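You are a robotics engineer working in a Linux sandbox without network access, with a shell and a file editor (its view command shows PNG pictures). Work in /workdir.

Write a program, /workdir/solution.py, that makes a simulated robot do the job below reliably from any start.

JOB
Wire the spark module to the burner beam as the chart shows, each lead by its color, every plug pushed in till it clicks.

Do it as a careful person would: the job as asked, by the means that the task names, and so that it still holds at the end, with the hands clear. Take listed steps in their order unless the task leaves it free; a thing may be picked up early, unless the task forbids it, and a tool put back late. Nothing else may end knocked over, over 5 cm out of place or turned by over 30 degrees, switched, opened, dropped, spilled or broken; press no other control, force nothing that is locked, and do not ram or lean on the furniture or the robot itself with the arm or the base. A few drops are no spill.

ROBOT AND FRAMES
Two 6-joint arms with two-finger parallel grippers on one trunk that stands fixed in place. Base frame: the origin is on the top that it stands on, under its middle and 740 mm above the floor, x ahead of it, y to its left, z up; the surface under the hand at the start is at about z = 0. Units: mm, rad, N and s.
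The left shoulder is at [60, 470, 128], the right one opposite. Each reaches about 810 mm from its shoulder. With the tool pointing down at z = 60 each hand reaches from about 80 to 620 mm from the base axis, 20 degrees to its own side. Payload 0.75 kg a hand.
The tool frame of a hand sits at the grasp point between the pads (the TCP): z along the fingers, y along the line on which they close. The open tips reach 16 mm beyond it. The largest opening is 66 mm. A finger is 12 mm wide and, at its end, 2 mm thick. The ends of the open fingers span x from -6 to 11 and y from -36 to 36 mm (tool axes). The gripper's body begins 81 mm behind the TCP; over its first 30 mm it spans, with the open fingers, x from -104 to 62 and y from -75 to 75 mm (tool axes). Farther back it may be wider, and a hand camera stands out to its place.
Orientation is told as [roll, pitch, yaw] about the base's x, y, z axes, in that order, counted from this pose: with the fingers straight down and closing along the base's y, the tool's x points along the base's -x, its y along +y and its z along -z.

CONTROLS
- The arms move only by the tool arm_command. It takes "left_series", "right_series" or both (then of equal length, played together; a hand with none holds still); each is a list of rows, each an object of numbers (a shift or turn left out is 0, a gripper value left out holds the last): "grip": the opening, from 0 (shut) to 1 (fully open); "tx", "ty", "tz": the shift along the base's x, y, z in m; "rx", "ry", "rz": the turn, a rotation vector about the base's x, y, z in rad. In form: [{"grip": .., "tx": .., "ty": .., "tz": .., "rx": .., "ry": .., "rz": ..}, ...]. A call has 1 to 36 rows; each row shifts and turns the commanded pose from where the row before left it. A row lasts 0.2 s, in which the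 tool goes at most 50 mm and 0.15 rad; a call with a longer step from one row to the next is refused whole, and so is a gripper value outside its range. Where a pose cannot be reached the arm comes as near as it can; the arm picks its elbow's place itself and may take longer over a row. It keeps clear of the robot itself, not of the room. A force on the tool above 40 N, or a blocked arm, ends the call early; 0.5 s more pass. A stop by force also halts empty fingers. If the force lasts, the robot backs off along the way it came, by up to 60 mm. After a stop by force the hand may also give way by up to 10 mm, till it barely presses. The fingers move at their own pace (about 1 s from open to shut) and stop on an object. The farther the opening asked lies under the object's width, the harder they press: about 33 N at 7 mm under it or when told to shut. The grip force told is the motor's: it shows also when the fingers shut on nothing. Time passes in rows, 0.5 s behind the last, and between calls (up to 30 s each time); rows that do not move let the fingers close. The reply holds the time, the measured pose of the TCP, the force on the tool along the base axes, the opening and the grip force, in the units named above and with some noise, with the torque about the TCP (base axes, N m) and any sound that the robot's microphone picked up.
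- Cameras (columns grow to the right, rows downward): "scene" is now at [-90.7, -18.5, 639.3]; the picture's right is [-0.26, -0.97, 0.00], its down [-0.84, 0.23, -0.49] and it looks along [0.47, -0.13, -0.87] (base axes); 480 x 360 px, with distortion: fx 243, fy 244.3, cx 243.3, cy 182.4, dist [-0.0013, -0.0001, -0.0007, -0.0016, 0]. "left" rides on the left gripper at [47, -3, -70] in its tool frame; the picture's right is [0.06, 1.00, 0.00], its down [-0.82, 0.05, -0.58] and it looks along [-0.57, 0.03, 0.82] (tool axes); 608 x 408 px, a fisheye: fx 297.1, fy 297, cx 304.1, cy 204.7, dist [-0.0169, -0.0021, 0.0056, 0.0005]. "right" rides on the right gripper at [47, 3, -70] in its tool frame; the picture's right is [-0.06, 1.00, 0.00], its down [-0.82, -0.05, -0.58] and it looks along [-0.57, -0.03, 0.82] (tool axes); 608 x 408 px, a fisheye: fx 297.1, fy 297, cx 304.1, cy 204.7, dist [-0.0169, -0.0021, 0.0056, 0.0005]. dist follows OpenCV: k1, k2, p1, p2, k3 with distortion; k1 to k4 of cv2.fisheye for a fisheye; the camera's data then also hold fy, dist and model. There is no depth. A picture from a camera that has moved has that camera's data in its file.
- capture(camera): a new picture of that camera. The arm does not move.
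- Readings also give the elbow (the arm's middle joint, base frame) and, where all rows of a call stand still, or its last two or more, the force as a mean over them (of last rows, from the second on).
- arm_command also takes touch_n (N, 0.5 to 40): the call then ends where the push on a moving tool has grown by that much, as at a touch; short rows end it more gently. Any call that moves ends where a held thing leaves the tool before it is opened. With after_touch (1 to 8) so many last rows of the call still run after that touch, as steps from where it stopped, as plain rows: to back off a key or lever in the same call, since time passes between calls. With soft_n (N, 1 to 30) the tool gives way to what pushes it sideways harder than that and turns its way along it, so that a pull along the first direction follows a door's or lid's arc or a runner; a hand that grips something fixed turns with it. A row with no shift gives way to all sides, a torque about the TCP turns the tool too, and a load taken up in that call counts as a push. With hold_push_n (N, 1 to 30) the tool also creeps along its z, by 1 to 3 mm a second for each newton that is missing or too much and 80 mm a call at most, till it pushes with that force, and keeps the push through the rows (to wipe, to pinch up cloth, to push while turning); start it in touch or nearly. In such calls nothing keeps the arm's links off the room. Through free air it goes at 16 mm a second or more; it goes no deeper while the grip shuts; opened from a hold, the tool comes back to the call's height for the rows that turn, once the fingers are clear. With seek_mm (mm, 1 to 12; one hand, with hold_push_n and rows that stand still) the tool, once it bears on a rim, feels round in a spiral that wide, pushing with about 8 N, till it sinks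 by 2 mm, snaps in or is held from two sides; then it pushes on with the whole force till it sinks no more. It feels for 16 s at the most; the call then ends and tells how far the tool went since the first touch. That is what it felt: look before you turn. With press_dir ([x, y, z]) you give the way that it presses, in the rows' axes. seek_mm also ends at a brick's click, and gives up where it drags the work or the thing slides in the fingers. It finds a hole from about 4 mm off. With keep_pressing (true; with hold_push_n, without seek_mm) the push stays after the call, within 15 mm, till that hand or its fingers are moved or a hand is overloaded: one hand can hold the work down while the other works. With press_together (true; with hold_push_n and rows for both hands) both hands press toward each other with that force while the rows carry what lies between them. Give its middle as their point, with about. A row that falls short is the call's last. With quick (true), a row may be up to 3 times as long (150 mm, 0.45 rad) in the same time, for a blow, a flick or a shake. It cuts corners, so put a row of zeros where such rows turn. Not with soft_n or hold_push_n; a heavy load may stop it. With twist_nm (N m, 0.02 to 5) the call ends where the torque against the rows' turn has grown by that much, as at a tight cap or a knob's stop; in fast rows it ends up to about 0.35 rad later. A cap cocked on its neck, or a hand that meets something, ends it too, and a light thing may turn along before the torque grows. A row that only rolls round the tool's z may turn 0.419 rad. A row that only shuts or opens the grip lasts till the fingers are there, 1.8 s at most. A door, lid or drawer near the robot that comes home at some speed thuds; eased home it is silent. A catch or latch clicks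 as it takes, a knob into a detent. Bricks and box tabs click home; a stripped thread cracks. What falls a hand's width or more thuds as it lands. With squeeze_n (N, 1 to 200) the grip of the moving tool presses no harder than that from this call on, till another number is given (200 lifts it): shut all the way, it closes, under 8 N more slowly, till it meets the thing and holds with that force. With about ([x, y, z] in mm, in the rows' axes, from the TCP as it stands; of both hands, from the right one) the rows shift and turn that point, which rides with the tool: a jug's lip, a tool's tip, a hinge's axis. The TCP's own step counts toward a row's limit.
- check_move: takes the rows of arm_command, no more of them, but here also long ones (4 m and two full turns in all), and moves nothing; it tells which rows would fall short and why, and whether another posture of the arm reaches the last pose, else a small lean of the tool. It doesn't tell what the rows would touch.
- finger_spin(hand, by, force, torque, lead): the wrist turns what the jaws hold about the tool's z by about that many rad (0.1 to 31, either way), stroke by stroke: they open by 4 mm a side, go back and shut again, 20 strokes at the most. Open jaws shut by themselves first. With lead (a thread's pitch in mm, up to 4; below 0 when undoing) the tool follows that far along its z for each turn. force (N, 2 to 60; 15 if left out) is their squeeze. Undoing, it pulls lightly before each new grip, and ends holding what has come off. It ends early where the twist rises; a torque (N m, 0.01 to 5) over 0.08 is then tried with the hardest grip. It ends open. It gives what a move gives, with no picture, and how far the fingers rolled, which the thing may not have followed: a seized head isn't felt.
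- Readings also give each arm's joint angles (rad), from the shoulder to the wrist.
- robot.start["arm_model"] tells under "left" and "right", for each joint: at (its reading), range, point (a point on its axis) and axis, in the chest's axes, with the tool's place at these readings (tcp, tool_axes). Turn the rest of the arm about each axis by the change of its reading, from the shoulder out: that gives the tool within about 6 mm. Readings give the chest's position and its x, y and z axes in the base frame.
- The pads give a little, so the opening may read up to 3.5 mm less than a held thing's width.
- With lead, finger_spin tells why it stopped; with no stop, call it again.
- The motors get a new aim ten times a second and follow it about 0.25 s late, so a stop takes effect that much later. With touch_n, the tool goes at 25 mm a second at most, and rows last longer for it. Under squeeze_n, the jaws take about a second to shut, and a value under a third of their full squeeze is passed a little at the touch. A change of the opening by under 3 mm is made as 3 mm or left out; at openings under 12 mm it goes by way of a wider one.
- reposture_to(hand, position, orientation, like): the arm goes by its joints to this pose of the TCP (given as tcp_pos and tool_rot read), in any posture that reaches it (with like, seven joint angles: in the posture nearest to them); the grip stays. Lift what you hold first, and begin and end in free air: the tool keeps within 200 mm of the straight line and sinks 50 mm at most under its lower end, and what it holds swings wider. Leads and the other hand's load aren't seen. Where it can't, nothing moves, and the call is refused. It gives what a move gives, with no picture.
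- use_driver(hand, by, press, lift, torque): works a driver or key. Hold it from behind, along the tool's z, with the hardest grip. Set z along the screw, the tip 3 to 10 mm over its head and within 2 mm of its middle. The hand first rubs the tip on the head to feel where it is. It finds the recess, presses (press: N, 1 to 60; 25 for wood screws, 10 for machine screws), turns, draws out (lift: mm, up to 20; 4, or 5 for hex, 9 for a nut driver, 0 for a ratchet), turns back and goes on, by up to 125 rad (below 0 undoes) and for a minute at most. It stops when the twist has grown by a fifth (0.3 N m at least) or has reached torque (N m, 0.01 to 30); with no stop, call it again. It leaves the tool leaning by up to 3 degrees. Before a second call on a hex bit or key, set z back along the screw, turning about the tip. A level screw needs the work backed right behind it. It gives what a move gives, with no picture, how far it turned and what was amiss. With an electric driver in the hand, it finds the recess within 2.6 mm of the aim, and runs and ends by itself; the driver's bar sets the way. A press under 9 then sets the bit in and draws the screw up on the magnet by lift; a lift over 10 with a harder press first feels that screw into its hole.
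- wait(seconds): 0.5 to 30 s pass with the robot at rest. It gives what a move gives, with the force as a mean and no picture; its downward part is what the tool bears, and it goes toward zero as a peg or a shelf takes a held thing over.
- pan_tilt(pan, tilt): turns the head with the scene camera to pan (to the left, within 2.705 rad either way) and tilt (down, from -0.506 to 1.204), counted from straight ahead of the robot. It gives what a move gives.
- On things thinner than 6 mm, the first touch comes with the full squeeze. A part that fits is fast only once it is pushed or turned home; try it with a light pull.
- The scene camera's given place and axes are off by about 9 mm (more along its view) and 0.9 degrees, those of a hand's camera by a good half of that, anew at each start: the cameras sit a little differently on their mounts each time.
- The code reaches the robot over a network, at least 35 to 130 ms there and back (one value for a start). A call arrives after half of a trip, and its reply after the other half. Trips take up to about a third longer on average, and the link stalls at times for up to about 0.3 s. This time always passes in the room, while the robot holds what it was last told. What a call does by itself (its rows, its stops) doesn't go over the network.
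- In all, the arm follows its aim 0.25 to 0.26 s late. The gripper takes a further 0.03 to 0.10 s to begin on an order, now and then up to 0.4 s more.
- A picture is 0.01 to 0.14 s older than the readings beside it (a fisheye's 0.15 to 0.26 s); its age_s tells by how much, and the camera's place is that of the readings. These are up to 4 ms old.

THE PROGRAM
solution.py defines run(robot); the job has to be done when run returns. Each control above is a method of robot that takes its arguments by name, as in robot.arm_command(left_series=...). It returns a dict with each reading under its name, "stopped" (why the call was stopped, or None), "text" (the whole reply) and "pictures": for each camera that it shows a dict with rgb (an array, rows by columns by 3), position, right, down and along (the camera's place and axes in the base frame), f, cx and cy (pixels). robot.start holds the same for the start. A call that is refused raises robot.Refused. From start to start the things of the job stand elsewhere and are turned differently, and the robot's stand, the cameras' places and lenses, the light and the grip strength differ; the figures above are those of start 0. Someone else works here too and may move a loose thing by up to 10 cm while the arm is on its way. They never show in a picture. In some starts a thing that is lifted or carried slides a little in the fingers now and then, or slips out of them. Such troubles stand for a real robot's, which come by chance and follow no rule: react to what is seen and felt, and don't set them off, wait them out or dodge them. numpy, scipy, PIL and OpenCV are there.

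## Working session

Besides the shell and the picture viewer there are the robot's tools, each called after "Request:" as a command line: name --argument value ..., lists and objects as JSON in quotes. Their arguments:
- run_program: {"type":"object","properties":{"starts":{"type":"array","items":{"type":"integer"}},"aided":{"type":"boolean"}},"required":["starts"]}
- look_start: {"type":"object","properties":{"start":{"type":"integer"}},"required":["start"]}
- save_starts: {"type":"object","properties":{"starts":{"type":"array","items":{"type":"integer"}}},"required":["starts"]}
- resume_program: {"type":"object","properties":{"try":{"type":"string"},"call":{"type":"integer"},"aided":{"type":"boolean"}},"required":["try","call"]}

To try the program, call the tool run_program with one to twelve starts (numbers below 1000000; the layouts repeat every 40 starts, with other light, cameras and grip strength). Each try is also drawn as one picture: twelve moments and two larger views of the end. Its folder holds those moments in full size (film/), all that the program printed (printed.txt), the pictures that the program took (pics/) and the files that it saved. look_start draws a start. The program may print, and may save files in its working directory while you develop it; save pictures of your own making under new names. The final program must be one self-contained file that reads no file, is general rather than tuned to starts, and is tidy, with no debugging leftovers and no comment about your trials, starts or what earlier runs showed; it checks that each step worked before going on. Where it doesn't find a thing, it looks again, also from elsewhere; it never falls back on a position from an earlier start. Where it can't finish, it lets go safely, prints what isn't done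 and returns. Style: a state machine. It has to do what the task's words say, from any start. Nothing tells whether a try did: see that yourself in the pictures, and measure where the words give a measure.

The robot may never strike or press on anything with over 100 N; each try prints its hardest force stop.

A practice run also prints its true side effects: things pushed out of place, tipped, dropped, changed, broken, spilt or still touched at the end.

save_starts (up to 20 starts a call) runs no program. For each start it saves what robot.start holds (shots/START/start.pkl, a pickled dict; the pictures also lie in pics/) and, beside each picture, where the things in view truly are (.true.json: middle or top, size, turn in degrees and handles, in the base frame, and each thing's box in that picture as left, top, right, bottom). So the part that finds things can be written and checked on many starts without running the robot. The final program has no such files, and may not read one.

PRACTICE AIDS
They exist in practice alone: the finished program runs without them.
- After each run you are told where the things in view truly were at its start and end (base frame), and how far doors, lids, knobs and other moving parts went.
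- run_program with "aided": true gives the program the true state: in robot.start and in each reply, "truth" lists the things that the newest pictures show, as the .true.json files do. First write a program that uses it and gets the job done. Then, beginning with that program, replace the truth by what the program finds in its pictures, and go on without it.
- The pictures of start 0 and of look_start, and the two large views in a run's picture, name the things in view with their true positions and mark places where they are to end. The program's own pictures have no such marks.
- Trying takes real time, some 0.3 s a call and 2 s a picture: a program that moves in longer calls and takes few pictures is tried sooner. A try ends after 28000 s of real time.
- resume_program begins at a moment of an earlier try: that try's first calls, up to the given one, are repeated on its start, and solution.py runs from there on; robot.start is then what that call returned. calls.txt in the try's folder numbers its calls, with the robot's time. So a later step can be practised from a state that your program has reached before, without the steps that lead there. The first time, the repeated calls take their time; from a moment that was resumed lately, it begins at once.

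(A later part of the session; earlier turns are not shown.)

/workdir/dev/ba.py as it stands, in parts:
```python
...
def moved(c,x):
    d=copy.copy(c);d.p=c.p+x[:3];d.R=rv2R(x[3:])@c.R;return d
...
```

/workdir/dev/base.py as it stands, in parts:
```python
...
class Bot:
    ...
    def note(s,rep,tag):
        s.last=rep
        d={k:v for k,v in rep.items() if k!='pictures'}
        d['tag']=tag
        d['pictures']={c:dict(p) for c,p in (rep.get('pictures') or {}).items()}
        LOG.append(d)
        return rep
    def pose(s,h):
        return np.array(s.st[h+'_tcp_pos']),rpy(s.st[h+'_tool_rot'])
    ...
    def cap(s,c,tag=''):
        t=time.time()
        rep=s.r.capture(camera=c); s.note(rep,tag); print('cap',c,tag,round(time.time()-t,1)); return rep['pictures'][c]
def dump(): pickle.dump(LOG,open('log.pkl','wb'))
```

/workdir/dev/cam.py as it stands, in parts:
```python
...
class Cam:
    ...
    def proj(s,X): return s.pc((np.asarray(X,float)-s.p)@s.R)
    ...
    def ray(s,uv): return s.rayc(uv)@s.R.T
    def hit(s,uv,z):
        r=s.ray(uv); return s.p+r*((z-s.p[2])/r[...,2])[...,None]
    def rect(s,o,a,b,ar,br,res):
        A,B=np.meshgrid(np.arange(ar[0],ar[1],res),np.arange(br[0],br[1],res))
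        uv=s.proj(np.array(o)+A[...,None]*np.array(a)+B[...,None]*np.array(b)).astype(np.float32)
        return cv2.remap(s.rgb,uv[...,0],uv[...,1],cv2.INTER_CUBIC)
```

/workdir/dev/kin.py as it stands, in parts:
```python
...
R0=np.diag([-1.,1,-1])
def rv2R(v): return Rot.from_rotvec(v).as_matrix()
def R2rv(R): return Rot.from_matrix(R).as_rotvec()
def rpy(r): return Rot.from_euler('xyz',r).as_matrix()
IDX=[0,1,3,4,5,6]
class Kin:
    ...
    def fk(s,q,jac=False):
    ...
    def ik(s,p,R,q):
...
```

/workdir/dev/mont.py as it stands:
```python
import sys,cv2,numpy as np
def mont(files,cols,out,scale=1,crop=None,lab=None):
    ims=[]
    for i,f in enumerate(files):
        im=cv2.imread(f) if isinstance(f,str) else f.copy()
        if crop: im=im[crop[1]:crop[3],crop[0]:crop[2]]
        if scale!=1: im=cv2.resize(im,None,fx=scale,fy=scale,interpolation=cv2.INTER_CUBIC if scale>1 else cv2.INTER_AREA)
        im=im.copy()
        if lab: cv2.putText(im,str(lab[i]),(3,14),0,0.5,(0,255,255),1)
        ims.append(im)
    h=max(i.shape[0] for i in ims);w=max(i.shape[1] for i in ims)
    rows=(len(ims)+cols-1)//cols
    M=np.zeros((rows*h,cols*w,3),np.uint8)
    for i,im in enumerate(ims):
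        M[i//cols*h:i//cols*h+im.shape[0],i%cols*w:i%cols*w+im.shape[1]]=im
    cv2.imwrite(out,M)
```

```bash
cd /workdir/dev; cat > a5.py <<'E'
from kin import *
import pickle
np.set_printoptions(precision=2,suppress=True,linewidth=200)
L=pickle.load(open('../runs/009_start0/log.pkl','rb'))
K={h:Kin(L[0],h) for h in ('left','right')}
prev=None
for d in L:
    if d['tag'][:4] in('push','down'):
        h=d['tag'][4:];F=np.array(d[h+'_mean force'])
        if prev is not None and prev['tag']==d['tag'] and np.linalg.norm(F)>14 and not prev['stopped'] and not d['stopped']:
            p,R,J=K[h].fk(d['q'],True)
            dF=F-prev[h+'_mean force'];dl=d['qc']-d['q']-(prev['qc']-prev['q'])
            dT=np.array(d[h+'_wrist_torque'])-prev[h+'_wrist_torque']
            tau=-J.T@np.r_[dF/1000,dT]
            print(d['tag'],'dF',dF,'dl',dl*1000,'tau',tau,'k',tau/dl,'q',d['q'])
        prev=d
# reach / singularity map
k=K['left']
for pitch in (0.2,0.3,0.4,0.5,0.6):
    print('pitch',pitch)
    for x in (250,330,410,450,490,530):
        row=[]
        for y in (-120,-80,-40,0,50,100,200,300,380,460):
            q,e=k.ik(np.array([x,y,45.]),rpy([0,-pitch,0])@R0,np.array([1,.4,1.5,-.3,1,1.]))
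            row.append('   --    ' if e>1 else '%4.2f/%4.2f'%(q[2],q[4]))
        print(x,' '.join(row))
E
python3 a5.py; python3 -c "
import pickle,cv2
from mont import *
L=pickle.load(open('../runs/009_start0/log.pkl','rb'))
P=[p['rgb'][...,::-1] for d in L[1:] for c,p in d['pictures'].items() if d['tag']=='fing']
L=pickle.load(open('../runs/007_start0/log.pkl','rb'))
Q=[d['pictures']['left']['rgb'][...,::-1] for d in L[1:] if 'left' in d['pictures']]
g=lambda im:(255*(im/255.)**0.6).astype('uint8')
mont([g(P[0])[140:240,170:270],g(P[2])[140:240,260:360],g(P[4])[140:240,260:360],g(Q[2])[145:245,262:362],g(Q[4])[145:245,262:362],g(Q[5])[145:245,262:362]],3,'../v/a.png',scale=5)
"
```

```text
pushleft dF [-3.04  2.78  1.63] dl [-0.86  8.53 -0.91 -2.08 -1.85 -0.33] tau [ 0.    0.7  -0.57 -0.05 -0.67 -0.02] k [ -1.79  81.91 623.83  23.26 362.7   63.93] q [ 0.92  0.51  1.45 -0.6   0.88  1.15]
pushleft dF [-9.66  6.63  3.21] dl [-5.77  4.98 -5.56 -5.39 -9.73 -2.97] tau [-1.01  1.14 -2.08 -0.67 -1.74 -0.03] k [174.91 229.52 374.47 124.12 178.46   9.18] q [ 0.92  0.51  1.44 -0.59  0.89  1.14]
pushleft dF [-8.16  5.33  2.76] dl [ -5.58   5.09  -5.49  -6.34 -10.14  -0.48] tau [-0.96  0.99 -1.69 -0.45 -1.47  0.03] k [172.07 193.96 308.39  70.16 144.93 -66.3 ] q [ 0.92  0.51  1.43 -0.58  0.9   1.13]
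downleft dF [-15.     0.43  17.37] dl [ -3.34  16.78  -3.56 -18.23  -3.43  18.96] tau [-1.42  4.32 -1.12 -0.22 -0.6   0.04] k [424.77 257.75 313.95  12.22 174.76   1.88] q [ 0.4   0.05  2.41 -0.84  0.25  1.05]
pushright dF [-13.79  -4.59   6.51] dl [ -6.82   5.65  -5.48  -4.34 -12.57  -6.08] tau [-1.16  1.97 -2.72 -0.66 -1.89 -0.03] k [170.32 348.25 496.35 151.45 150.06   4.26] q [ 0.62  0.25  1.9  -0.48  0.66  1.  ]
pushright dF [-13.98  -5.75   4.82] dl [-5.11  7.72 -9.74 -3.96 -5.53 -5.59] tau [-0.81  1.16 -3.53 -0.63 -2.19  0.03] k [158.46 150.31 362.39 160.11 395.98  -5.8 ] q [ 0.62  0.26  1.89 -0.46  0.68  0.98]
pushright dF [-11.51  -4.6    4.2 ] dl [ -4.95   4.69  -3.54  -8.66 -14.21   1.73] tau [-0.65  1.07 -2.81 -0.52 -1.84 -0.02] k [131.46 227.08 793.35  59.59 129.64 -10.6 ] q [ 0.62  0.26  1.88 -0.44  0.7   0.97]
downright dF [-8.06  0.04 11.29] dl [ -1.79   9.86   0.5  -16.67  -6.33  13.88] tau [-0.58  2.76 -0.29 -0.23 -0.55 -0.09] k [ 327.27  279.65 -588.7    13.66   86.54   -6.51] q [ 0.36  0.04  2.41 -0.66  0.29  1.  ]
downright dF [-13.43  -1.77  17.08] dl [-2.67 16.56 -3.32 -8.62 -5.24 10.5 ] tau [-0.6   4.22 -0.93 -0.17 -0.9   0.01] k [224.12 254.93 279.56  20.11 172.3    0.82] q [ 0.36  0.04  2.42 -0.71  0.28  1.05]
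pitch 0.2
250    --     0.77/1.43 1.11/1.27 1.36/1.15 1.61/1.04 1.83/0.96 2.19/0.82 2.47/0.75 2.64/0.73 2.71/0.73
330    --        --     0.88/1.35 1.17/1.21 1.44/1.08 1.66/0.99 2.01/0.84 2.27/0.74 2.41/0.69 2.46/0.67
410    --        --        --     0.84/1.33 1.18/1.17 1.42/1.06 1.78/0.89 2.02/0.79 2.14/0.73 2.18/0.71
450    --        --        --     0.54/1.47 0.99/1.25 1.26/1.12 1.63/0.94 1.87/0.83 1.99/0.77 2.03/0.75
490    --        --        --        --     0.73/1.36 1.06/1.20 1.47/1.00 1.71/0.88 1.82/0.83 1.87/0.81
530    --        --        --        --        --     0.80/1.31 1.27/1.08 1.53/0.95 1.64/0.89 1.69/0.87
pitch 0.3
250    --     0.83/1.38 1.15/1.23 1.40/1.12 1.65/1.01 1.86/0.92 2.23/0.79 2.52/0.70 2.69/0.66 2.77/0.64
330    --     0.50/1.49 0.96/1.27 1.23/1.15 1.50/1.02 1.71/0.92 2.07/0.77 2.33/0.65 2.47/0.58 2.53/0.55
410    --        --     0.54/1.43 0.95/1.23 1.26/1.08 1.49/0.97 1.84/0.80 2.09/0.67 2.21/0.61 2.26/0.58
450    --        --        --     0.72/1.32 1.10/1.14 1.35/1.02 1.71/0.83 1.95/0.71 2.07/0.64 2.11/0.61
490    --        --        --        --     0.88/1.22 1.17/1.08 1.55/0.88 1.80/0.75 1.91/0.69 1.95/0.66
530    --        --        --        --     0.53/1.38 0.95/1.17 1.38/0.95 1.62/0.81 1.74/0.75 1.78/0.72
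pitch 0.4
250    --     0.88/1.34 1.19/1.20 1.43/1.10 1.68/0.99 1.90/0.91 2.27/0.77 2.57/0.67 2.75/0.60 2.83/0.55
330    --     0.63/1.40 1.03/1.21 1.29/1.09 1.55/0.98 1.76/0.88 2.12/0.72 2.39/0.58 2.54/0.48 2.60/0.43
410    --        --     0.70/1.31 1.04/1.15 1.33/1.01 1.56/0.90 1.91/0.72 2.16/0.57 2.29/0.48 2.34/0.44
450    --        --        --     0.85/1.21 1.19/1.05 1.43/0.92 1.78/0.74 2.03/0.59 2.14/0.51 2.19/0.47
490    --        --        --     0.56/1.32 1.00/1.11 1.27/0.97 1.64/0.77 1.88/0.63 1.99/0.55 2.04/0.52
530    --        --        --        --     0.74/1.21 1.07/1.04 1.47/0.82 1.72/0.68 1.83/0.61 1.87/0.57
pitch 0.5
250 0.32/1.57 0.93/1.31 1.23/1.18 1.46/1.08 1.71/0.99 1.93/0.90 2.30/0.77 2.61/0.66 2.80/0.57 2.90/0.45
330    --     0.73/1.33 1.09/1.17 1.34/1.06 1.59/0.94 1.81/0.85 2.17/0.68 2.45/0.53 2.61/0.39 2.67/0.29
410    --        --     0.81/1.22 1.12/1.08 1.40/0.94 1.62/0.84 1.97/0.65 2.23/0.48 2.36/0.36 2.41/0.29
450    --        --     0.56/1.31 0.96/1.12 1.27/0.97 1.50/0.85 1.85/0.66 2.10/0.49 2.22/0.38 2.27/0.32
490    --        --        --     0.73/1.19 1.10/1.01 1.35/0.88 1.71/0.68 1.95/0.51 2.07/0.41 2.12/0.37
530    --        --        --        --     0.89/1.08 1.18/0.93 1.56/0.71 1.80/0.55 1.91/0.46 1.96/0.42
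pitch 0.6
250 0.46/1.50 0.97/1.29 1.26/1.18 1.49/1.09 1.74/1.00 1.95/0.92 2.33/0.79 2.65/0.69 2.86/0.58 2.96/0.36
330    --     0.81/1.28 1.14/1.14 1.38/1.03 1.63/0.93 1.85/0.84 2.21/0.68 2.50/0.52 2.67/0.34 2.74/0.15
410    --     0.32/1.41 0.90/1.15 1.19/1.02 1.46/0.90 1.68/0.80 2.03/0.61 2.29/0.43 2.43/0.27 2.48/0.14
450    --        --     0.70/1.20 1.05/1.04 1.34/0.91 1.56/0.79 1.91/0.60 2.16/0.41 2.29/0.27 2.34/0.17
490    --        --        --     0.86/1.09 1.19/0.93 1.43/0.80 1.78/0.60 2.03/0.42 2.15/0.29 2.19/0.21
530    --        --        --     0.56/1.18 1.00/0.97 1.27/0.83 1.64/0.62 1.88/0.44 1.99/0.32 2.04/0.26
```

View /workdir/v/a.png

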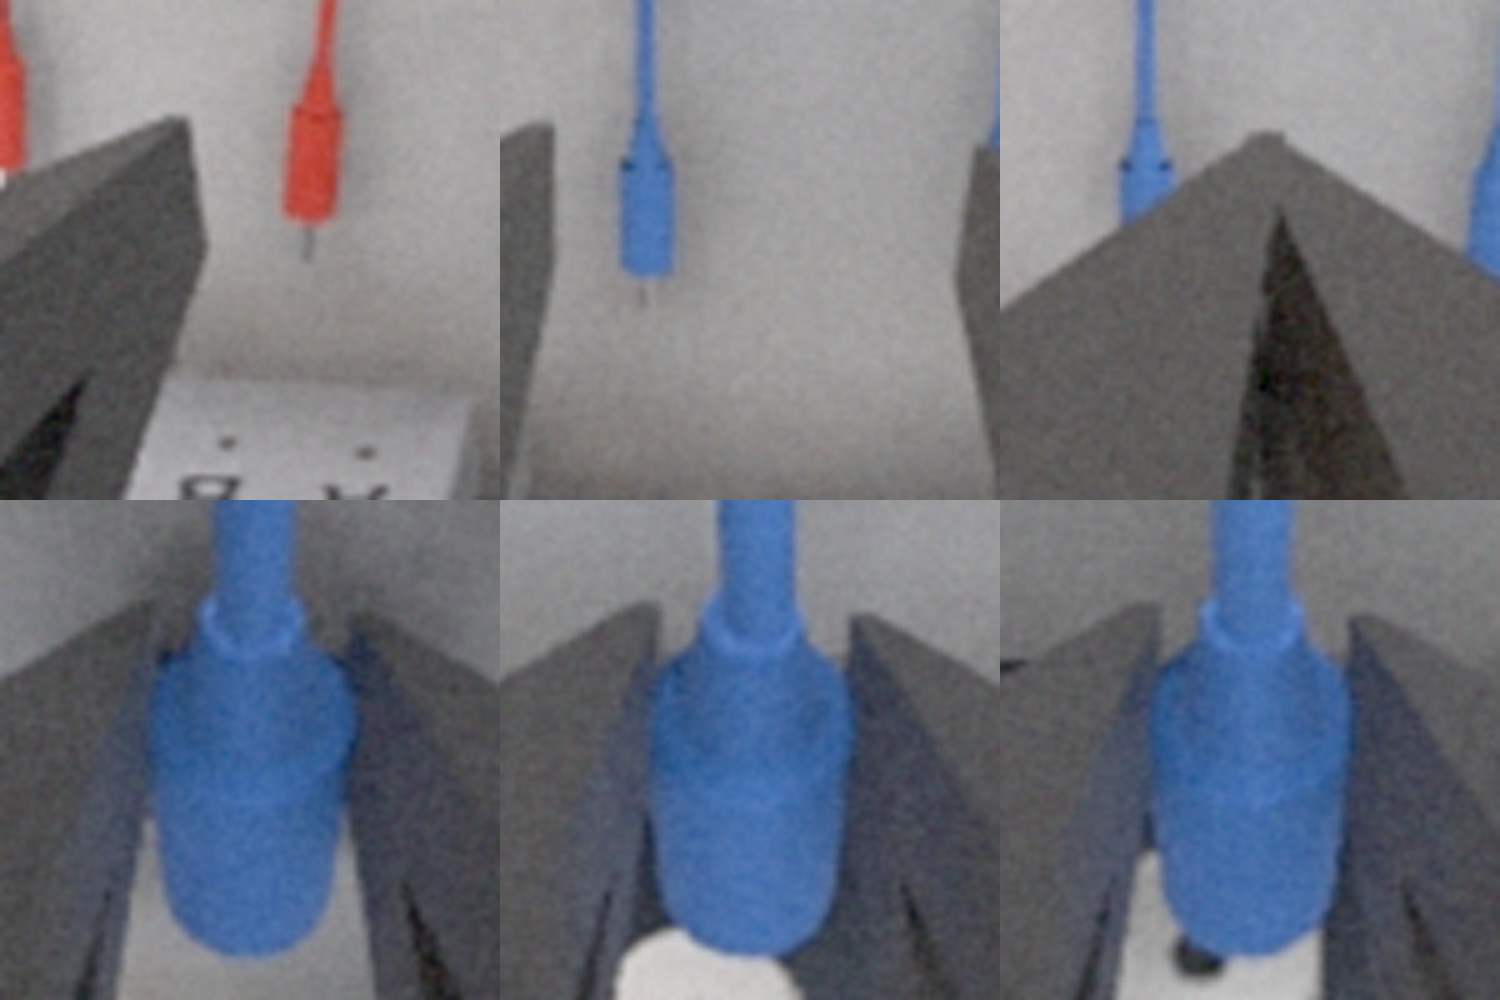

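```bash
cd /workdir/dev; cat > a6.py <<'E'
from ba import *
from mont import mont
import json
C,meta,O,Hs,XS=pickle.load(open('ba.pkl','rb'));P,XS=pickle.load(open('ba2.pkl','rb'))
M=[moved(c,x) for i,(c,x) in enumerate(zip(C,XS)) if i not in(0,5,6)]
def orange(rgb):
    f=cv2.GaussianBlur(rgb.astype(np.float32),(0,0),0.6)+5;r,g,b=f[...,0],f[...,1],f[...,2]
    return (r>1.55*g)&(g>1.5*b)&(r>110)&(r<3.2*g)
A=np.zeros((3,3));b=np.zeros(3)
for m in M:
    n,lab,st,ce=cv2.connectedComponentsWithStats(orange(m.rgb).astype(np.uint8))
    uv=m.proj([455,-100,80])
    for j in range(1,n):
        d=np.linalg.norm(m.p-[455,-100,80])
        if np.linalg.norm(ce[j]-uv)<25 and st[j,4]>0.6*(20*297/d)**2:
            r=m.ray(ce[j]);Q=np.eye(3)-np.outer(r,r);A+=Q;b+=Q@m.p
print('button',np.linalg.solve(A,b))
def fingermask(h):
    return np.median([c.rgb.max(2) for c,mm in zip(C,meta) if mm[0]==h],0)
out=[]
for x,yr in ((471.8,(-300,300)),(439.7,(-100,100))):
    acc=[]
    for m in M:
        im=m.rect([x,-100.6,0],[0.0023,-1,0] if 0 else [-0.003,-1,0],[0,0,-1],yr,(-100,10),0.4 if x>450 else 0.15).astype(np.float32)
        Y,Z=np.meshgrid(np.arange(*yr,0.4 if x>450 else .15),np.arange(-100,10,0.4 if x>450 else .15))
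        X=np.stack([np.full_like(Y,x),-100.6-Y,-Z],-1);uv=m.proj(X)
        ok=((uv[...,0]>225+(uv[...,1]-170)*-0.1)&(uv[...,0]<385)&(uv[...,1]<400)|(uv[...,1]<140+np.maximum(np.abs(uv[...,0]-304)-110,0)*0.4))&(uv[...,1]>3)&(np.linalg.norm(uv-m.c,axis=-1)<295)
        im[~ok]=np.nan;acc.append(im)
    out.append(np.nan_to_num(np.nanmedian(acc,0)).astype(np.uint8)[...,::-1])
pickle.dump(out,open('ortho.pkl','wb'))
W=np.zeros((out[0].shape[0]+out[1].shape[0],1500,3),np.uint8);W[:275]=out[0];W[275:,:out[1].shape[1]]=out[1];cv2.imwrite('../v/a.png',W)
for i in range(28):
    s=pickle.load(open(f'../shots/{i}/start.pkl','rb'));c=Cam(s['pictures']['scene'])
    n,lab,st,ce=cv2.connectedComponentsWithStats(orange(c.rgb).astype(np.uint8))
    print(i,[(c.hit(ce[j],75)[:2].round().tolist(),int(st[j,4])) for j in range(1,n) if st[j,4]>8],end='; ')
E
python3 a6.py 2>&1 | grep -v Warn
```

```text
  out.append(np.nan_to_num(np.nanmedian(acc,0)).astype(np.uint8)[...,::-1])
button [ 453.36 -100.48   72.51]
0 [([449.0, -99.0], 42)]; 1 [([471.0, -96.0], 30)]; 2 [([490.0, -43.0], 32)]; 3 [([506.0, -38.0], 26)]; 4 [([512.0, -51.0], 15)]; 5 [([489.0, 8.0], 19)]; 6 [([525.0, -45.0], 20)]; 7 [([447.0, -99.0], 47)]; 8 [([476.0, 48.0], 25)]; 9 [([498.0, -32.0], 25)]; 10 [([517.0, -52.0], 27)]; 11 [([512.0, -42.0], 23)]; 12 [([490.0, -43.0], 21)]; 13 [([493.0, 61.0], 25)]; 14 [([511.0, 38.0], 46)]; 15 [([486.0, -83.0], 41)]; 16 [([510.0, -57.0], 34)]; 17 [([466.0, -107.0], 34)]; 18 [([522.0, -45.0], 27)]; 19 [([517.0, -2.0], 41)]; 20 [([500.0, -53.0], 25), ([368.0, 941.0], 10)]; 21 [([517.0, -50.0], 20)]; 22 [([520.0, -50.0], 34)]; 23 [([497.0, -48.0], 28)]; 24 [([531.0, -67.0], 22)]; 25 [([525.0, -41.0], 34)]; 26 [([493.0, -92.0], 36)]; 27 [([519.0, -50.0], 36)]; 
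```

View /workdir/v/a.png

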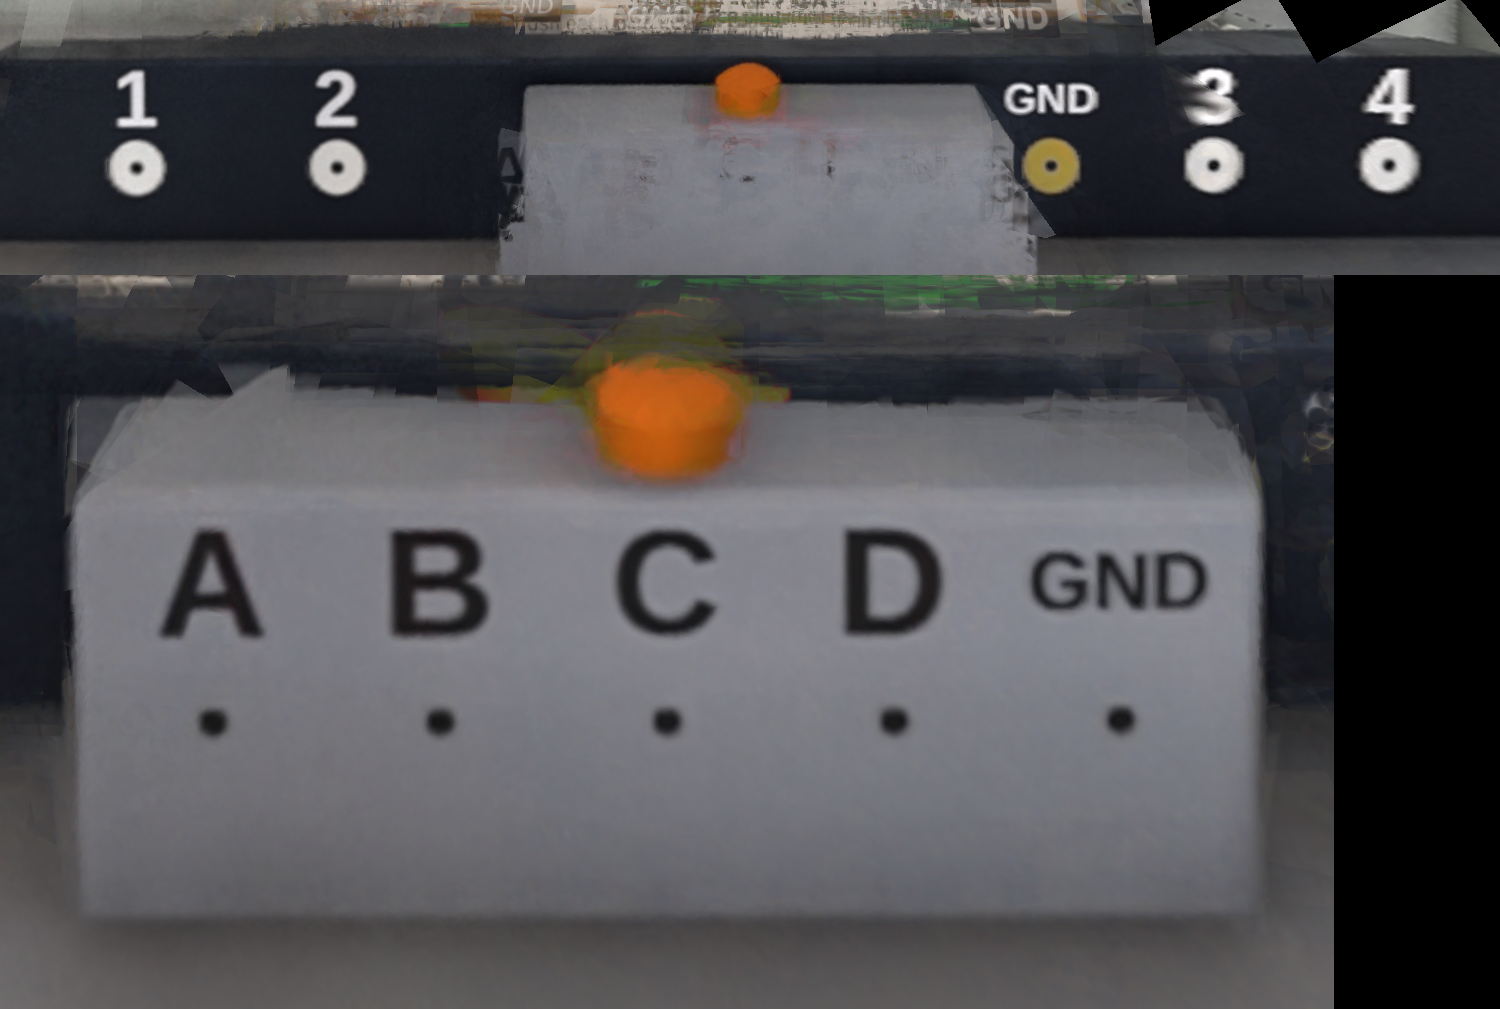

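```bash
cd /workdir; cat > dev/arm2.py <<'E'
np.set_printoptions(precision=1,suppress=True,linewidth=200)
KP=np.array([170,250,350,100,160,30.])
class Arm:
    def __init__(s,b,h,dq):
        s.b,s.h=b,h; s.K=Kin(b.r.start,h); s.dq=np.radians(dq)
        s.cp=b.pose(h)[0]; s.cR=R0.copy()
        s.x=np.c_[np.zeros(6),[2.5,17,8,3,4,3]]/1000
        s.P=np.array([np.diag([8,f])**2 for f in [1,4,2,1,1,1]])/1e6
        s.dir=np.zeros(6)
    def q(s):
        p,R=s.b.pose(s.h); return s.K.ik(p,R@R0,np.array(s.b.st[s.h+'_joint angles'])[IDX])[0]
    def true(s): return s.K.fk(s.q()+s.dq)
    def qc(s): return s.K.ik(s.cp,s.cR,s.q())[0]
    def send(s,Q,grip=None,still=1,tag='',**kw):
        rows=[]
        for q in Q:
            p,R=s.K.fk(q);d=p-s.cp;r=R2rv(R@s.cR.T);n=int(max(1,np.ceil(np.linalg.norm(d)/48),np.ceil(np.linalg.norm(r)/.14)))
            rows+=[dict(zip(['tx','ty','tz','rx','ry','rz'],map(float,np.r_[d/1000/n,r/n]))) for _ in range(n)];s.cp,s.cR=p,R
        rows+=[{'tx':0.} for _ in range(still)]
        if grip is not None: rows[0]['grip']=grip
        rep=s.b.note(s.b.r.arm_command(**{s.h+'_series':rows},**kw),tag)
        if rep['stopped']:
            print('STOP',rep['stopped']); s.cp,R=s.b.pose(s.h); s.cR=R@R0
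        ex={k:v for k,v in rep.items() if 'sound' in k or 'heard' in k or 'micro' in k}
        if ex or 'click' in rep['text']: print(ex,[l for l in rep['text'].split('\n') if 'click' in l])
        return rep
    def move(s,p,R,force=None,learn=True,step=40,**kw):
        q0=s.q();p0,Ra=s.K.fk(q0+s.dq);p=np.array(p,float);rv=R2rv(R@Ra.T)
        n=int(max(1,np.ceil(np.linalg.norm(p-p0)/step),np.ceil(np.linalg.norm(rv)/.12)))
        Q=[];q=q0
        for i in range(1,n+1):
            qn=s.K.ik(p0+(p-p0)*i/n,rv2R(rv*i/n)@Ra,q+s.dq)[0]-s.dq
            s.dir=np.where(np.abs(qn-q)>0.0008,np.sign(qn-q),s.dir);last=qn-q;q=qn
            ff=0 if force is None else s.K.fk(q,True)[2][:3].T@np.array(force)/1000/KP*i/n
            Q.append(q+s.x[:,0]+s.dir*s.x[:,1]+ff)
        rep=s.send(Q,**kw);q1=s.q();lag=Q[-1]-q1
        if learn and not rep['stopped']:
            for j in range(6):
                s.P[j,0,0]+=(0.03*np.linalg.norm(q1-q0))**2+0.0005**2
                H=np.array([1,s.dir[j]]);inn=lag[j]-H@s.x[j]
                if abs(q1[j]-q0[j])>0.002 or inn*s.dir[j]>0:
                    k=s.P[j]@H/(H@s.P[j]@H+[.001,.002,.002,.003,.003,.003][j]**2);s.x[j]+=k*inn;s.P[j]-=np.outer(k,H@s.P[j])
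        print('  mv',p,'err',s.true()[0]-p,'eq',(q1-q)*1000,'F',np.array(rep[s.h+'_force']),'w',rep[s.h+'_grip_width'])
        return rep
E
cat > dev/e7.py <<'E'
def run(robot):
    b=Bot(robot)
    try:
        l=Arm(b,'left',[-2.69,-0.85,0.21,6.39,0.78,-1.27])
        R=rpy([0,0,-0.03])@rpy([0,-0.5,0])@R0
        l.move([375,100,60],R,grip=0.5)
        l.move([375,100,35],R);l.move([375,100,27],R);l.move([375,100,23.5],R)
        l.send([],grip=0,still=3)
        l.move([375,100,50],R)
        def tip():
            b.cap('left')
            t=[t for t in b.last['truth'] if t['name']=='blue plug' and t['centre'][2]>15][0]
            y=np.radians(t['yaw']+90);print(t['centre'],t['yaw'],t['tilt'],t['foot_top_z'])
            return np.array(t['centre'])+25*np.array([np.cos(y),np.sin(y),0])
        l.move([400,145,50],R)
        hole=np.array([471.3,144.85,34.])
        offs=[]
        for gap in (25,15,8,3):
            offs.append(tip()-l.true()[0]);off=np.mean(offs[-2:],0)
            l.move(hole-[gap,0,0]-off,R)
        print('tip',tip())
        for d in range(-1,15,2):
            l.move(hole+[d,0,0]-off,R,learn=False)
            if abs(b.st['left_force'][0])>28: break
        print('tip',tip())
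        for f in (5,10,15):
            rep=l.move(hole+[13,0,0]-off,R,learn=False,force=[f,0,0])
            if abs(b.st['left_force'][0])>28: break
        print('tip',tip())
    finally: dump()
E
cat dev/base.py dev/kin.py dev/arm2.py dev/e7.py > solution.py
```

```text
(no output)
```

Request:
run_program --starts '[0]' --aided true

```text
start 0: the program ran to its end; ended at 24 s after 29 calls; force stops 0; side effects: ig blue lead a is still touched; picture: runs/010_start0/film.png
truly, at the start (base frame, mm): red lead middle [256.0, -71.0, 3.0]; red plug middle [377.0, -47.0, 7.0], turned -97.0 degrees; red plug middle [367.0, -126.0, 7.0], turned -97.0 degrees; yellow lead middle [127.0, -283.0, 3.0]; yellow plug middle [239.0, -232.0, 7.0], turned -84.0 degrees; yellow plug middle [248.0, -311.0, 7.0], turned -84.0 degrees; blue lead middle [269.0, 55.0, 3.0]; blue plug middle [384.0, 100.0, 7.0], turned -88.0 degrees; blue plug middle [387.0, 19.0, 7.0], turned -88.0 degrees; white lead middle [295.0, -246.0, 3.0]; white plug middle [425.0, -228.0, 6.0], turned -114.0 degrees; white plug middle [393.0, -300.0, 7.0], turned -114.0 degrees; green lead middle [199.0, 203.0, 3.0]; green plug middle [322.0, 213.0, 7.0], turned -104.0 degrees; green plug middle [303.0, 136.0, 7.0], turned -104.0 degrees
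truly, at the end (base frame, mm): red lead middle [256.0, -71.0, 3.0]; red plug middle [377.0, -47.0, 7.0], turned -97.0 degrees; red plug middle [367.0, -126.0, 7.0], turned -97.0 degrees; yellow lead middle [127.0, -283.0, 3.0]; yellow plug middle [239.0, -232.0, 7.0], turned -84.0 degrees; yellow plug middle [248.0, -311.0, 7.0], turned -84.0 degrees; blue lead middle [314.0, 110.0, 12.0]; blue plug middle [459.0, 145.0, 32.0], turned -91.0 degrees; blue plug middle [388.0, 17.0, 7.0], turned -101.0 degrees; white lead middle [295.0, -246.0, 3.0]; white plug middle [425.0, -228.0, 6.0], turned -114.0 degrees; white plug middle [393.0, -300.0, 7.0], turned -114.0 degrees; green lead middle [199.0, 203.0, 3.0]; green plug middle [322.0, 213.0, 7.0], turned -104.0 degrees; green plug middle [303.0, 136.0, 7.0], turned -104.0 degrees
1] eq [ 0.4  0.7 -0.2 -3.4 -0.7 -1.2] F [-6.3  9.3  1.6] w 33.0
  mv [375.  100.   23.5] err [-0.4 -0.1 -0.2] eq [-1.  -1.2  1.6  5.3 -3.7 -6.8] F [ 1.6 -4.2  3.1] w 33.0
  mv [375. 100.  50.] err [-0.8 -0.8 -0.7] eq [ 2.2  3.8 -4.8  3.8  5.9  0.6] F [ 0.9 -0.3 -5.4] w 11.7
  mv [400. 145.  50.] err [ 0.5 -0.4  2. ] eq [-0.8 -2.6 -3.6  4.4  3.3 -7.7] F [  5.9 -10.1  -2.8] w 11.7
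cap left  1.0
[410.0, 146.0, 36.0] -91.0 90 [28.0, 43.0]
  mv [411.8 143.9  50. ] err [-0.9  0.6 -2.6] eq [-0.6  2.2  5.1  1.4 -5.5  0.9] F [-7.6  8.1  0.5] w 11.7
cap left  1.0
[421.0, 145.0, 31.0] -91.0 90 [24.0, 38.0]
  mv [421.5 144.3  50.2] err [-0.4  1.1 -1.3] eq [-1.4 -1.   6.5 -1.5 -5.8  7.6] F [-7.5  9.  -0.4] w 11.7
cap left  0.9
[431.0, 146.0, 33.0] -91.0 90 [25.0, 40.0]
  mv [428.3 144.8  50.2] err [-0.3 -0.  -0.7] eq [-0.4 -0.2  2.8  0.5 -4.3  5.7] F [-7.1  8.5 -0.6] w 11.7
cap left  0.9
[438.0, 145.0, 33.0] -91.0 90 [26.0, 41.0]
  mv [433.3 144.9  50.2] err [-0.7 -0.6  0.4] eq [ 2.2  1.5 -5.2  4.4  8.7 -3.8] F [-7.4  8.9  0. ] w 11.7
cap left  0.8
[442.0, 145.0, 34.0] -91.0 90 [27.0, 41.0]
tip [467.  144.6  34. ]
  mv [435.3 144.9  50.2] err [ 0.2 -0.5  0.3] eq [ 1.7  1.5 -2.9 -3.5  3.3  1.2] F [-5.7  4.   3. ] w 11.7
  mv [437.3 144.9  50.2] err [-0.7 -0.4 -0.8] eq [ 1.3  0.6  1.9  0.3 -2.4  1.9] F [-9.7  8.1  0.3] w 11.7
  mv [439.3 144.9  50.2] err [-1.3  0.1 -1.7] eq [ 1.1  0.3  5.1  1.  -4.   1.5] F [-9.8  9.  -0.6] w 11.7
  mv [441.3 144.9  50.2] err [-2.5  0.  -1.6] eq [ 2.7 -1.7  7.9  1.5 -3.9  2.6] F [-11.9  10.3   1.1] w 11.7
  mv [443.3 144.9  50.2] err [-3.4 -0.1 -1.5] eq [ 3.9 -2.6  7.6  5.6 -0.2  2.4] F [-13.4  10.7   1.2] w 11.7
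  mv [445.3 144.9  50.2] err [-2.6  0.3 -1.6] eq [ 3.5  0.6  2.2  4.6  7.2 -2.5] F [-10.5   7.2   1.2] w 11.7
  mv [447.3 144.9  50.2] err [-3.4  0.2 -1.6] eq [ 5.  -0.3  4.   3.8  7.6  4. ] F [-15.3   9.2   6. ] w 11.7
  mv [449.3 144.9  50.2] err [-5.1  0.2 -1.5] eq [ 5.4 -4.8  9.7 10.7  4.3 -0.6] F [-18.8  13.1   4.1] w 11.7
cap left  1.0
[454.0, 145.0, 32.0] -91.0 90 [25.0, 40.0]
tip [479.  144.6  32. ]
  mv [449.3 144.9  50.2] err [-2.4  0.  -1.5] eq [ 2.1  0.9  0.4 10.3  6.8  0.7] F [-16.   10.3   2.5] w 11.7
{'heard': 'snap'} []
  mv [449.3 144.9  50.2] err [-0.9  0.2 -1.4] eq [-0.7  2.3 -1.   8.7  3.  -6.4] F [-11.    0.   -9.5] w 11.7
  mv [449.3 144.9  50.2] err [-0.4  0.2 -1.4] eq [-2.5  1.7 -0.3 11.5 -1.1 -5.7] F [-5.1 -9.1 -6.9] w 11.7
cap left  0.8
[459.0, 145.0, 32.0] -91.0 90 [25.0, 40.0]
tip [484.  144.6  32. ]
```

```bash
cd /workdir; cat > dev/e8.py <<'E'
def run(robot):
    b=Bot(robot)
    try:
        l=Arm(b,'left',[-2.69,-0.85,0.21,6.39,0.78,-1.27])
        R=rpy([0,0,-0.03])@rpy([0,-0.5,0])@R0
        l.move([375,100,60],R,grip=0.5)
        l.move([375,100,35],R);l.move([375,100,27],R);l.move([375,100,23.5],R)
        l.send([],grip=0,still=3)
        l.move([375,100,50],R)
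        def tip(tag=''):
            b.cap('left',tag)
            t=[t for t in b.last['truth'] if t['name']=='blue plug' and t['centre'][2]>15][0]
            y=np.radians(t['yaw']+90);e=np.radians(t['tilt']-90)
            r=np.array(t['centre'])+25*np.array([np.cos(y),np.sin(y),0]);print('TIP',tag,r-hole,t['yaw'],t['tilt'],t['foot_top_z'],np.array(b.st['left_force']));return r
        l.move([400,145,50],R)
        for hole,o in [([472,144.85,32.],o) for o in ([0,2,0],[0,-3,0],[0,0,3],[0,0,-3],[0,4,0])]+[([440,-32.5,32.],o) for o in ([0,0,0],[0,2,0],[0,0,-2],[0,-3,0],[0,0,3])]:
            hole=np.array(hole);offs=[];print('TEST',o)
            if hole[0]<450 and not any(o): l.move([370,100,70],R);l.move([370,-32,70],R);l.move([378,-32,52],R)
            for gap in (15,8,3):
                offs.append(tip('ap')-l.true()[0]);off=np.mean(offs[-2:],0)
                l.move(hole+o-[gap,0,0]-off,R)
            tip('before')
            l.move(hole+o+[5,0,0]-off,R,learn=False,step=2)
            tip('after')
            l.move(hole+o-[24,0,0]-off,R,step=10)
    finally: dump()
E
cat dev/base.py dev/kin.py dev/arm2.py dev/e8.py > solution.py
```

```text
(no output)
```

Request:
run_program --starts '[0]' --aided true

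```text
start 0: the program ran to its end; ended at 77 s after 110 calls; force stops 0; side effects: ig blue lead a is still touched; picture: runs/011_start0/film.png
truly, at the start (base frame, mm): red lead middle [256.0, -71.0, 3.0]; red plug middle [377.0, -47.0, 7.0], turned -97.0 degrees; red plug middle [367.0, -126.0, 7.0], turned -97.0 degrees; yellow lead middle [127.0, -283.0, 3.0]; yellow plug middle [239.0, -232.0, 7.0], turned -84.0 degrees; yellow plug middle [248.0, -311.0, 7.0], turned -84.0 degrees; blue lead middle [269.0, 55.0, 3.0]; blue plug middle [384.0, 100.0, 7.0], turned -88.0 degrees; blue plug middle [387.0, 19.0, 7.0], turned -88.0 degrees; white lead middle [295.0, -246.0, 3.0]; white plug middle [425.0, -228.0, 6.0], turned -114.0 degrees; white plug middle [393.0, -300.0, 7.0], turned -114.0 degrees; green lead middle [199.0, 203.0, 3.0]; green plug middle [322.0, 213.0, 7.0], turned -104.0 degrees; green plug middle [303.0, 136.0, 7.0], turned -104.0 degrees
truly, at the end (base frame, mm): red lead middle [256.0, -71.0, 3.0]; red plug middle [377.0, -47.0, 7.0], turned -97.0 degrees; red plug middle [367.0, -126.0, 7.0], turned -97.0 degrees; yellow lead middle [127.0, -283.0, 3.0]; yellow plug middle [239.0, -232.0, 7.0], turned -84.0 degrees; yellow plug middle [248.0, -311.0, 7.0], turned -84.0 degrees; blue lead middle [281.0, -3.0, 7.0]; blue plug middle [391.0, -31.0, 34.0], turned -92.0 degrees; blue plug middle [386.0, 18.0, 7.0], turned -69.0 degrees; white lead middle [295.0, -246.0, 3.0]; white plug middle [425.0, -228.0, 6.0], turned -114.0 degrees; white plug middle [393.0, -300.0, 7.0], turned -114.0 degrees; green lead middle [199.0, 203.0, 3.0]; green plug middle [322.0, 213.0, 7.0], turned -104.0 degrees; green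 plug middle [303.0, 136.0, 7.0], turned -104.0 degrees
. ] -92.0 98 [19.0, 41.0] [-6.1 13.1  0.1]
  mv [402.9 -32.7  47.6] err [-0.1 -1.1  1.2] eq [ 0.6  1.6 -7.   2.   2.9 -2.8] F [-6.4 11.8 -0.3] w 11.7
cap left before 0.9
TIP before [-2.  -1.8 -1. ] -93.0 98 [20.0, 42.0] [-6.4 11.8 -0.3]
  mv [410.9 -32.7  47.6] err [-4.8 -0.1 -1.2] eq [ 6.3 -8.7 19.3  1.8 -5.9  3.3] F [-9.1 16.8 -0.6] w 11.7
cap left after 1.0
TIP after [ 1.   0.2 -3. ] -93.0 98 [18.0, 40.0] [-9.1 16.8 -0.6]
  mv [381.9 -32.7  47.6] err [-0.5  0.6 -2.2] eq [ 1.4  1.3  5.9 -4.8 -3.2 -1.1] F [  8.7 -20.1  -2.4] w 11.7
TEST [0, -3, 0]
cap left ap 0.9
TIP ap [-24.    1.2  -4. ] -93.0 98 [17.0, 39.0] [  8.7 -20.1  -2.4]
  mv [390.5 -36.4  49.4] err [-0.3  0.   2.5] eq [-0.7 -7.7  5.6  3.6 -3.6  1.3] F [-7.9 18.6 -1.2] w 11.7
cap left ap 0.9
TIP ap [-15.   -3.8   2. ] -93.0 98 [23.0, 45.0] [-7.9 18.6 -1.2]
  mv [397.4 -35.9  49.6] err [-0.1  0.2  0.8] eq [-0.4 -1.9  0.6  1.7  0.8  6.5] F [-8.2 18.1 -0.2] w 11.7
cap left ap 0.9
TIP ap [-8.  -2.4  1. ] -92.0 98 [22.0, 44.0] [-8.2 18.1 -0.2]
  mv [402.2 -36.   49.7] err [ 0.4 -0.3 -0.4] eq [-0.6  4.8 -8.3  1.8  5.3 -2.8] F [-7.9 19.2 -0.3] w 11.7
cap left before 0.9
TIP before [-3.  -3.8 -1. ] -93.0 98 [20.0, 42.0] [-7.9 19.2 -0.3]
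  mv [410.2 -36.   49.7] err [-6.2 -0.9 -0.8] eq [10.2 -4.3  9.5 -0.4  5.3 12.2] F [-14.5  24.2   0.8] w 11.7
cap left after 1.1
TIP after [-2.  -3.4 -1. ] -92.0 98 [20.0, 42.0] [-14.5  24.2   0.8]
  mv [381.2 -36.   49.7] err [ 0.2  0.6 -2.5] eq [ 0.5  4.4  1.1 -4.9 -0.1  3.1] F [  7.4 -20.1  -0.8] w 11.7
TEST [0, 0, 3]
cap left ap 0.9
TIP ap [-24.   -2.8  -2. ] -93.0 98 [19.0, 41.0] [  7.4 -20.1  -0.8]
  mv [390.5 -32.5  52.1] err [ 0.4 -1.4  1.3] eq [-0.6 -3.   1.9  1.8 -8.7 -4. ] F [ 1.4 -6.4 -4.3] w 11.7
cap left ap 0.9
TIP ap [-15.   -1.8   4. ] -93.0 98 [25.0, 47.0] [ 1.4 -6.4 -4.3]
  mv [397.7 -32.3  52.3] err [-0.3  0.7  1. ] eq [-0.4 -5.1  5.9  0.9 -1.7  4.5] F [-8.1 18.8 -1.7] w 11.7
cap left ap 0.9
TIP ap [-8.   1.6  4. ] -92.0 98 [25.0, 47.0] [-8.1 18.8 -1.7]
  mv [402.7 -32.7  52.3] err [-0.9  0.6 -0.1] eq [ 0.5 -6.4 12.5 -0.3 -7.3  2.8] F [-8.2 17.3 -1.4] w 11.7
cap left before 0.8
TIP before [-4.   0.2  3. ] -93.0 98 [24.0, 46.0] [-8.2 17.3 -1.4]
  mv [410.7 -32.7  52.3] err [-6.7 -2.4  0.2] eq [11.   1.3 -5.7  5.6 14.7  7. ] F [-15.4  23.    0.6] w 11.7
cap left after 1.0
TIP after [-2.  -2.4  3. ] -92.0 97 [24.0, 46.0] [-15.4  23.    0.6]
  mv [381.7 -32.7  52.3] err [ 0.3 -0.1 -0.8] eq [ -0.2   8.  -13.4   2.2  12.2  -4.8] F [  7.4 -19.4  -2.3] w 11.7
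```

```bash
cd /workdir; grep -A2 "TEST\|TIP before\|STOP\|heard" runs/011_start0/printed.txt | grep -v "^cap\|^--\|TIP ap"; grep "TIP after" runs/011_start0/printed.txt
```

```text
TEST [0, 2, 0]
TIP before [-3.   0.7  0. ] -91.0 90 [25.0, 40.0] [-7.   8.9  0.4]
  mv [441.4 146.8  48.6] err [-3.3 -1.8 -0.1] eq [ 7.3  0.2 -2.4  7.  10.1 -2.4] F [-11.7   9.9   1.5] w 11.7
TEST [0, -3, 0]
TIP before [-3.  -3.3  0. ] -91.0 90 [25.0, 40.0] [-8.   8.5 -0.1]
  mv [441.3 141.7  48.4] err [-6.7 -1.  -0.4] eq [10.9 -5.   4.9 12.1 15.   6.2] F [-20.2  15.5   4.8] w 11.7
TEST [0, 0, 3]
TIP before [-3.   0.3  3. ] -92.0 94 [26.0, 44.0] [-7.3 10.1 -0.5]
  mv [441.2 144.9  51.3] err [-6.4 -1.4 -1. ] eq [11.5 -4.4  7.7  5.6  8.2 12.3] F [-18.1  12.5   3.6] w 11.7
TEST [0, 0, -3]
TIP before [-2.  -1.7 -4. ] -92.0 93 [19.0, 37.0] [-7.9  7.8  0.5]
  mv [441.  145.3  45.2] err [-6.  -2.8 -0.8] eq [10.5 -3.6  5.3 12.1  3.3  6.8] F [-16.5  11.2   4.5] w 11.7
TEST [0, 4, 0]
TIP before [-3.   4.3 -1. ] -92.0 93 [22.0, 40.0] [-7.1  8.4  0.1]
  mv [441.  149.7  48.3] err [-6.2 -1.2 -2.9] eq [ 8.4  0.2  4.9 16.6  8.3  9.5] F [-20.   15.9   4.1] w 11.7
TEST [0, 0, 0]
  mv [370. 100.  70.] err [ 0.7  1.3 -0.3] eq [-0.8  0.8  0.4 -5.   3.9  7.5] F [-4.2 11.4 -0.3] w 11.7
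  mv [370. -32.  70.] err [-0.4 -0.1 -3.5] eq [  2.1   1.5  10.9  -7.8 -11.8   3.4] F [-6.8 18.2 -0.6] w 11.7
TIP before [-3.  -0.4  0. ] -92.0 98 [21.0, 43.0] [-5.5 13.4 -0.2]
  mv [411.5 -33.5  48.9] err [-6.6 -2.7 -1. ] eq [10.4 -1.1  2.9  6.   3.9  7.3] F [-13.8  20.7   1.5] w 11.7
TEST [0, 2, 0]
TIP before [-3.   2.6  1. ] -92.0 98 [22.0, 44.0] [-8.1 17.7 -1.6]
  mv [411.5 -31.   48.6] err [-6.5 -2.7  0.1] eq [11.  -0.5 -1.2  3.6  8.6 10.6] F [-15.7  23.    0.2] w 11.7
TEST [0, 0, -2]
TIP before [-2.  -1.8 -1. ] -93.0 98 [20.0, 42.0] [-6.4 11.8 -0.3]
  mv [410.9 -32.7  47.6] err [-4.8 -0.1 -1.2] eq [ 6.3 -8.7 19.3  1.8 -5.9  3.3] F [-9.1 16.8 -0.6] w 11.7
TEST [0, -3, 0]
TIP before [-3.  -3.8 -1. ] -93.0 98 [20.0, 42.0] [-7.9 19.2 -0.3]
  mv [410.2 -36.   49.7] err [-6.2 -0.9 -0.8] eq [10.2 -4.3  9.5 -0.4  5.3 12.2] F [-14.5  24.2   0.8] w 11.7
TEST [0, 0, 3]
TIP before [-4.   0.2  3. ] -93.0 98 [24.0, 46.0] [-8.2 17.3 -1.4]
  mv [410.7 -32.7  52.3] err [-6.7 -2.4  0.2] eq [11.   1.3 -5.7  5.6 14.7  7. ] F [-15.4  23.    0.6] w 11.7
TIP after [2.  0.7 0. ] -91.0 90 [24.0, 40.0] [-11.7   9.9   1.5]
TIP after [-2.  -3.8  0. ] -90.0 91 [24.0, 40.0] [-20.2  15.5   4.8]
TIP after [-1.  -1.3  2. ] -91.0 93 [25.0, 43.0] [-18.1  12.5   3.6]
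TIP after [-1.  -2.3 -4. ] -91.0 93 [19.0, 37.0] [-16.5  11.2   4.5]
TIP after [-2.   3.7 -3. ] -91.0 97 [19.0, 40.0] [-20.   15.9   4.1]
TIP after [-1.  -3.4 -1. ] -92.0 97 [20.0, 42.0] [-13.8  20.7   1.5]
TIP after [-1.  -0.4  0. ] -92.0 98 [21.0, 43.0] [-15.7  23.    0.2]
TIP after [ 1.   0.2 -3. ] -93.0 98 [18.0, 40.0] [-9.1 16.8 -0.6]
TIP after [-2.  -3.4 -1. ] -92.0 98 [20.0, 42.0] [-14.5  24.2   0.8]
TIP after [-2.  -2.4  3. ] -92.0 97 [24.0, 46.0] [-15.4  23.    0.6]
```

```bash
cd /workdir/dev; python3 -c "
import pickle,cv2
from cam import *
from mont import *
np.set_printoptions(precision=1,suppress=True,linewidth=200)
L=pickle.load(open('../runs/009_start0/log.pkl','rb'))
P=[]
for d in L:
    if 'left_tcp_pos' in d: st=d
    if d['tag']=='fing':
        for h,p in d['pictures'].items(): P.append((h,Cam(p),st)); print(h,st[h+'_grip_width'])
g=lambda im:(255*(im[...,::-1]/255.)**0.55).astype('uint8')
ims=[]
for i in (0,2):
    im=cv2.resize(g(P[i][1].rgb)[120:],None,fx=2.4,fy=2.4,interpolation=cv2.INTER_CUBIC)
    for u in range(0,608,50): cv2.putText(im,str(u),(int(u*2.4),12),0,0.4,(0,255,255),1);cv2.line(im,(int(u*2.4+.7),0),(int(u*2.4+.7),700),(0,255,255),1)
    for v in range(150,408,50): cv2.putText(im,str(v),(0,int((v-120)*2.4)),0,0.4,(0,255,255),1);cv2.line(im,(0,int((v-120)*2.4+.7)),(1500,int((v-120)*2.4+.7)),(0,255,255),1)
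    ims.append(im)
mont(ims,1,'../v/a.png')
"
```

```text
left 66.0
left 46.0
left 26.0
left 13.0
left 0.0
right 66.0
right 46.0
right 26.0
right 13.0
right 0.0
```

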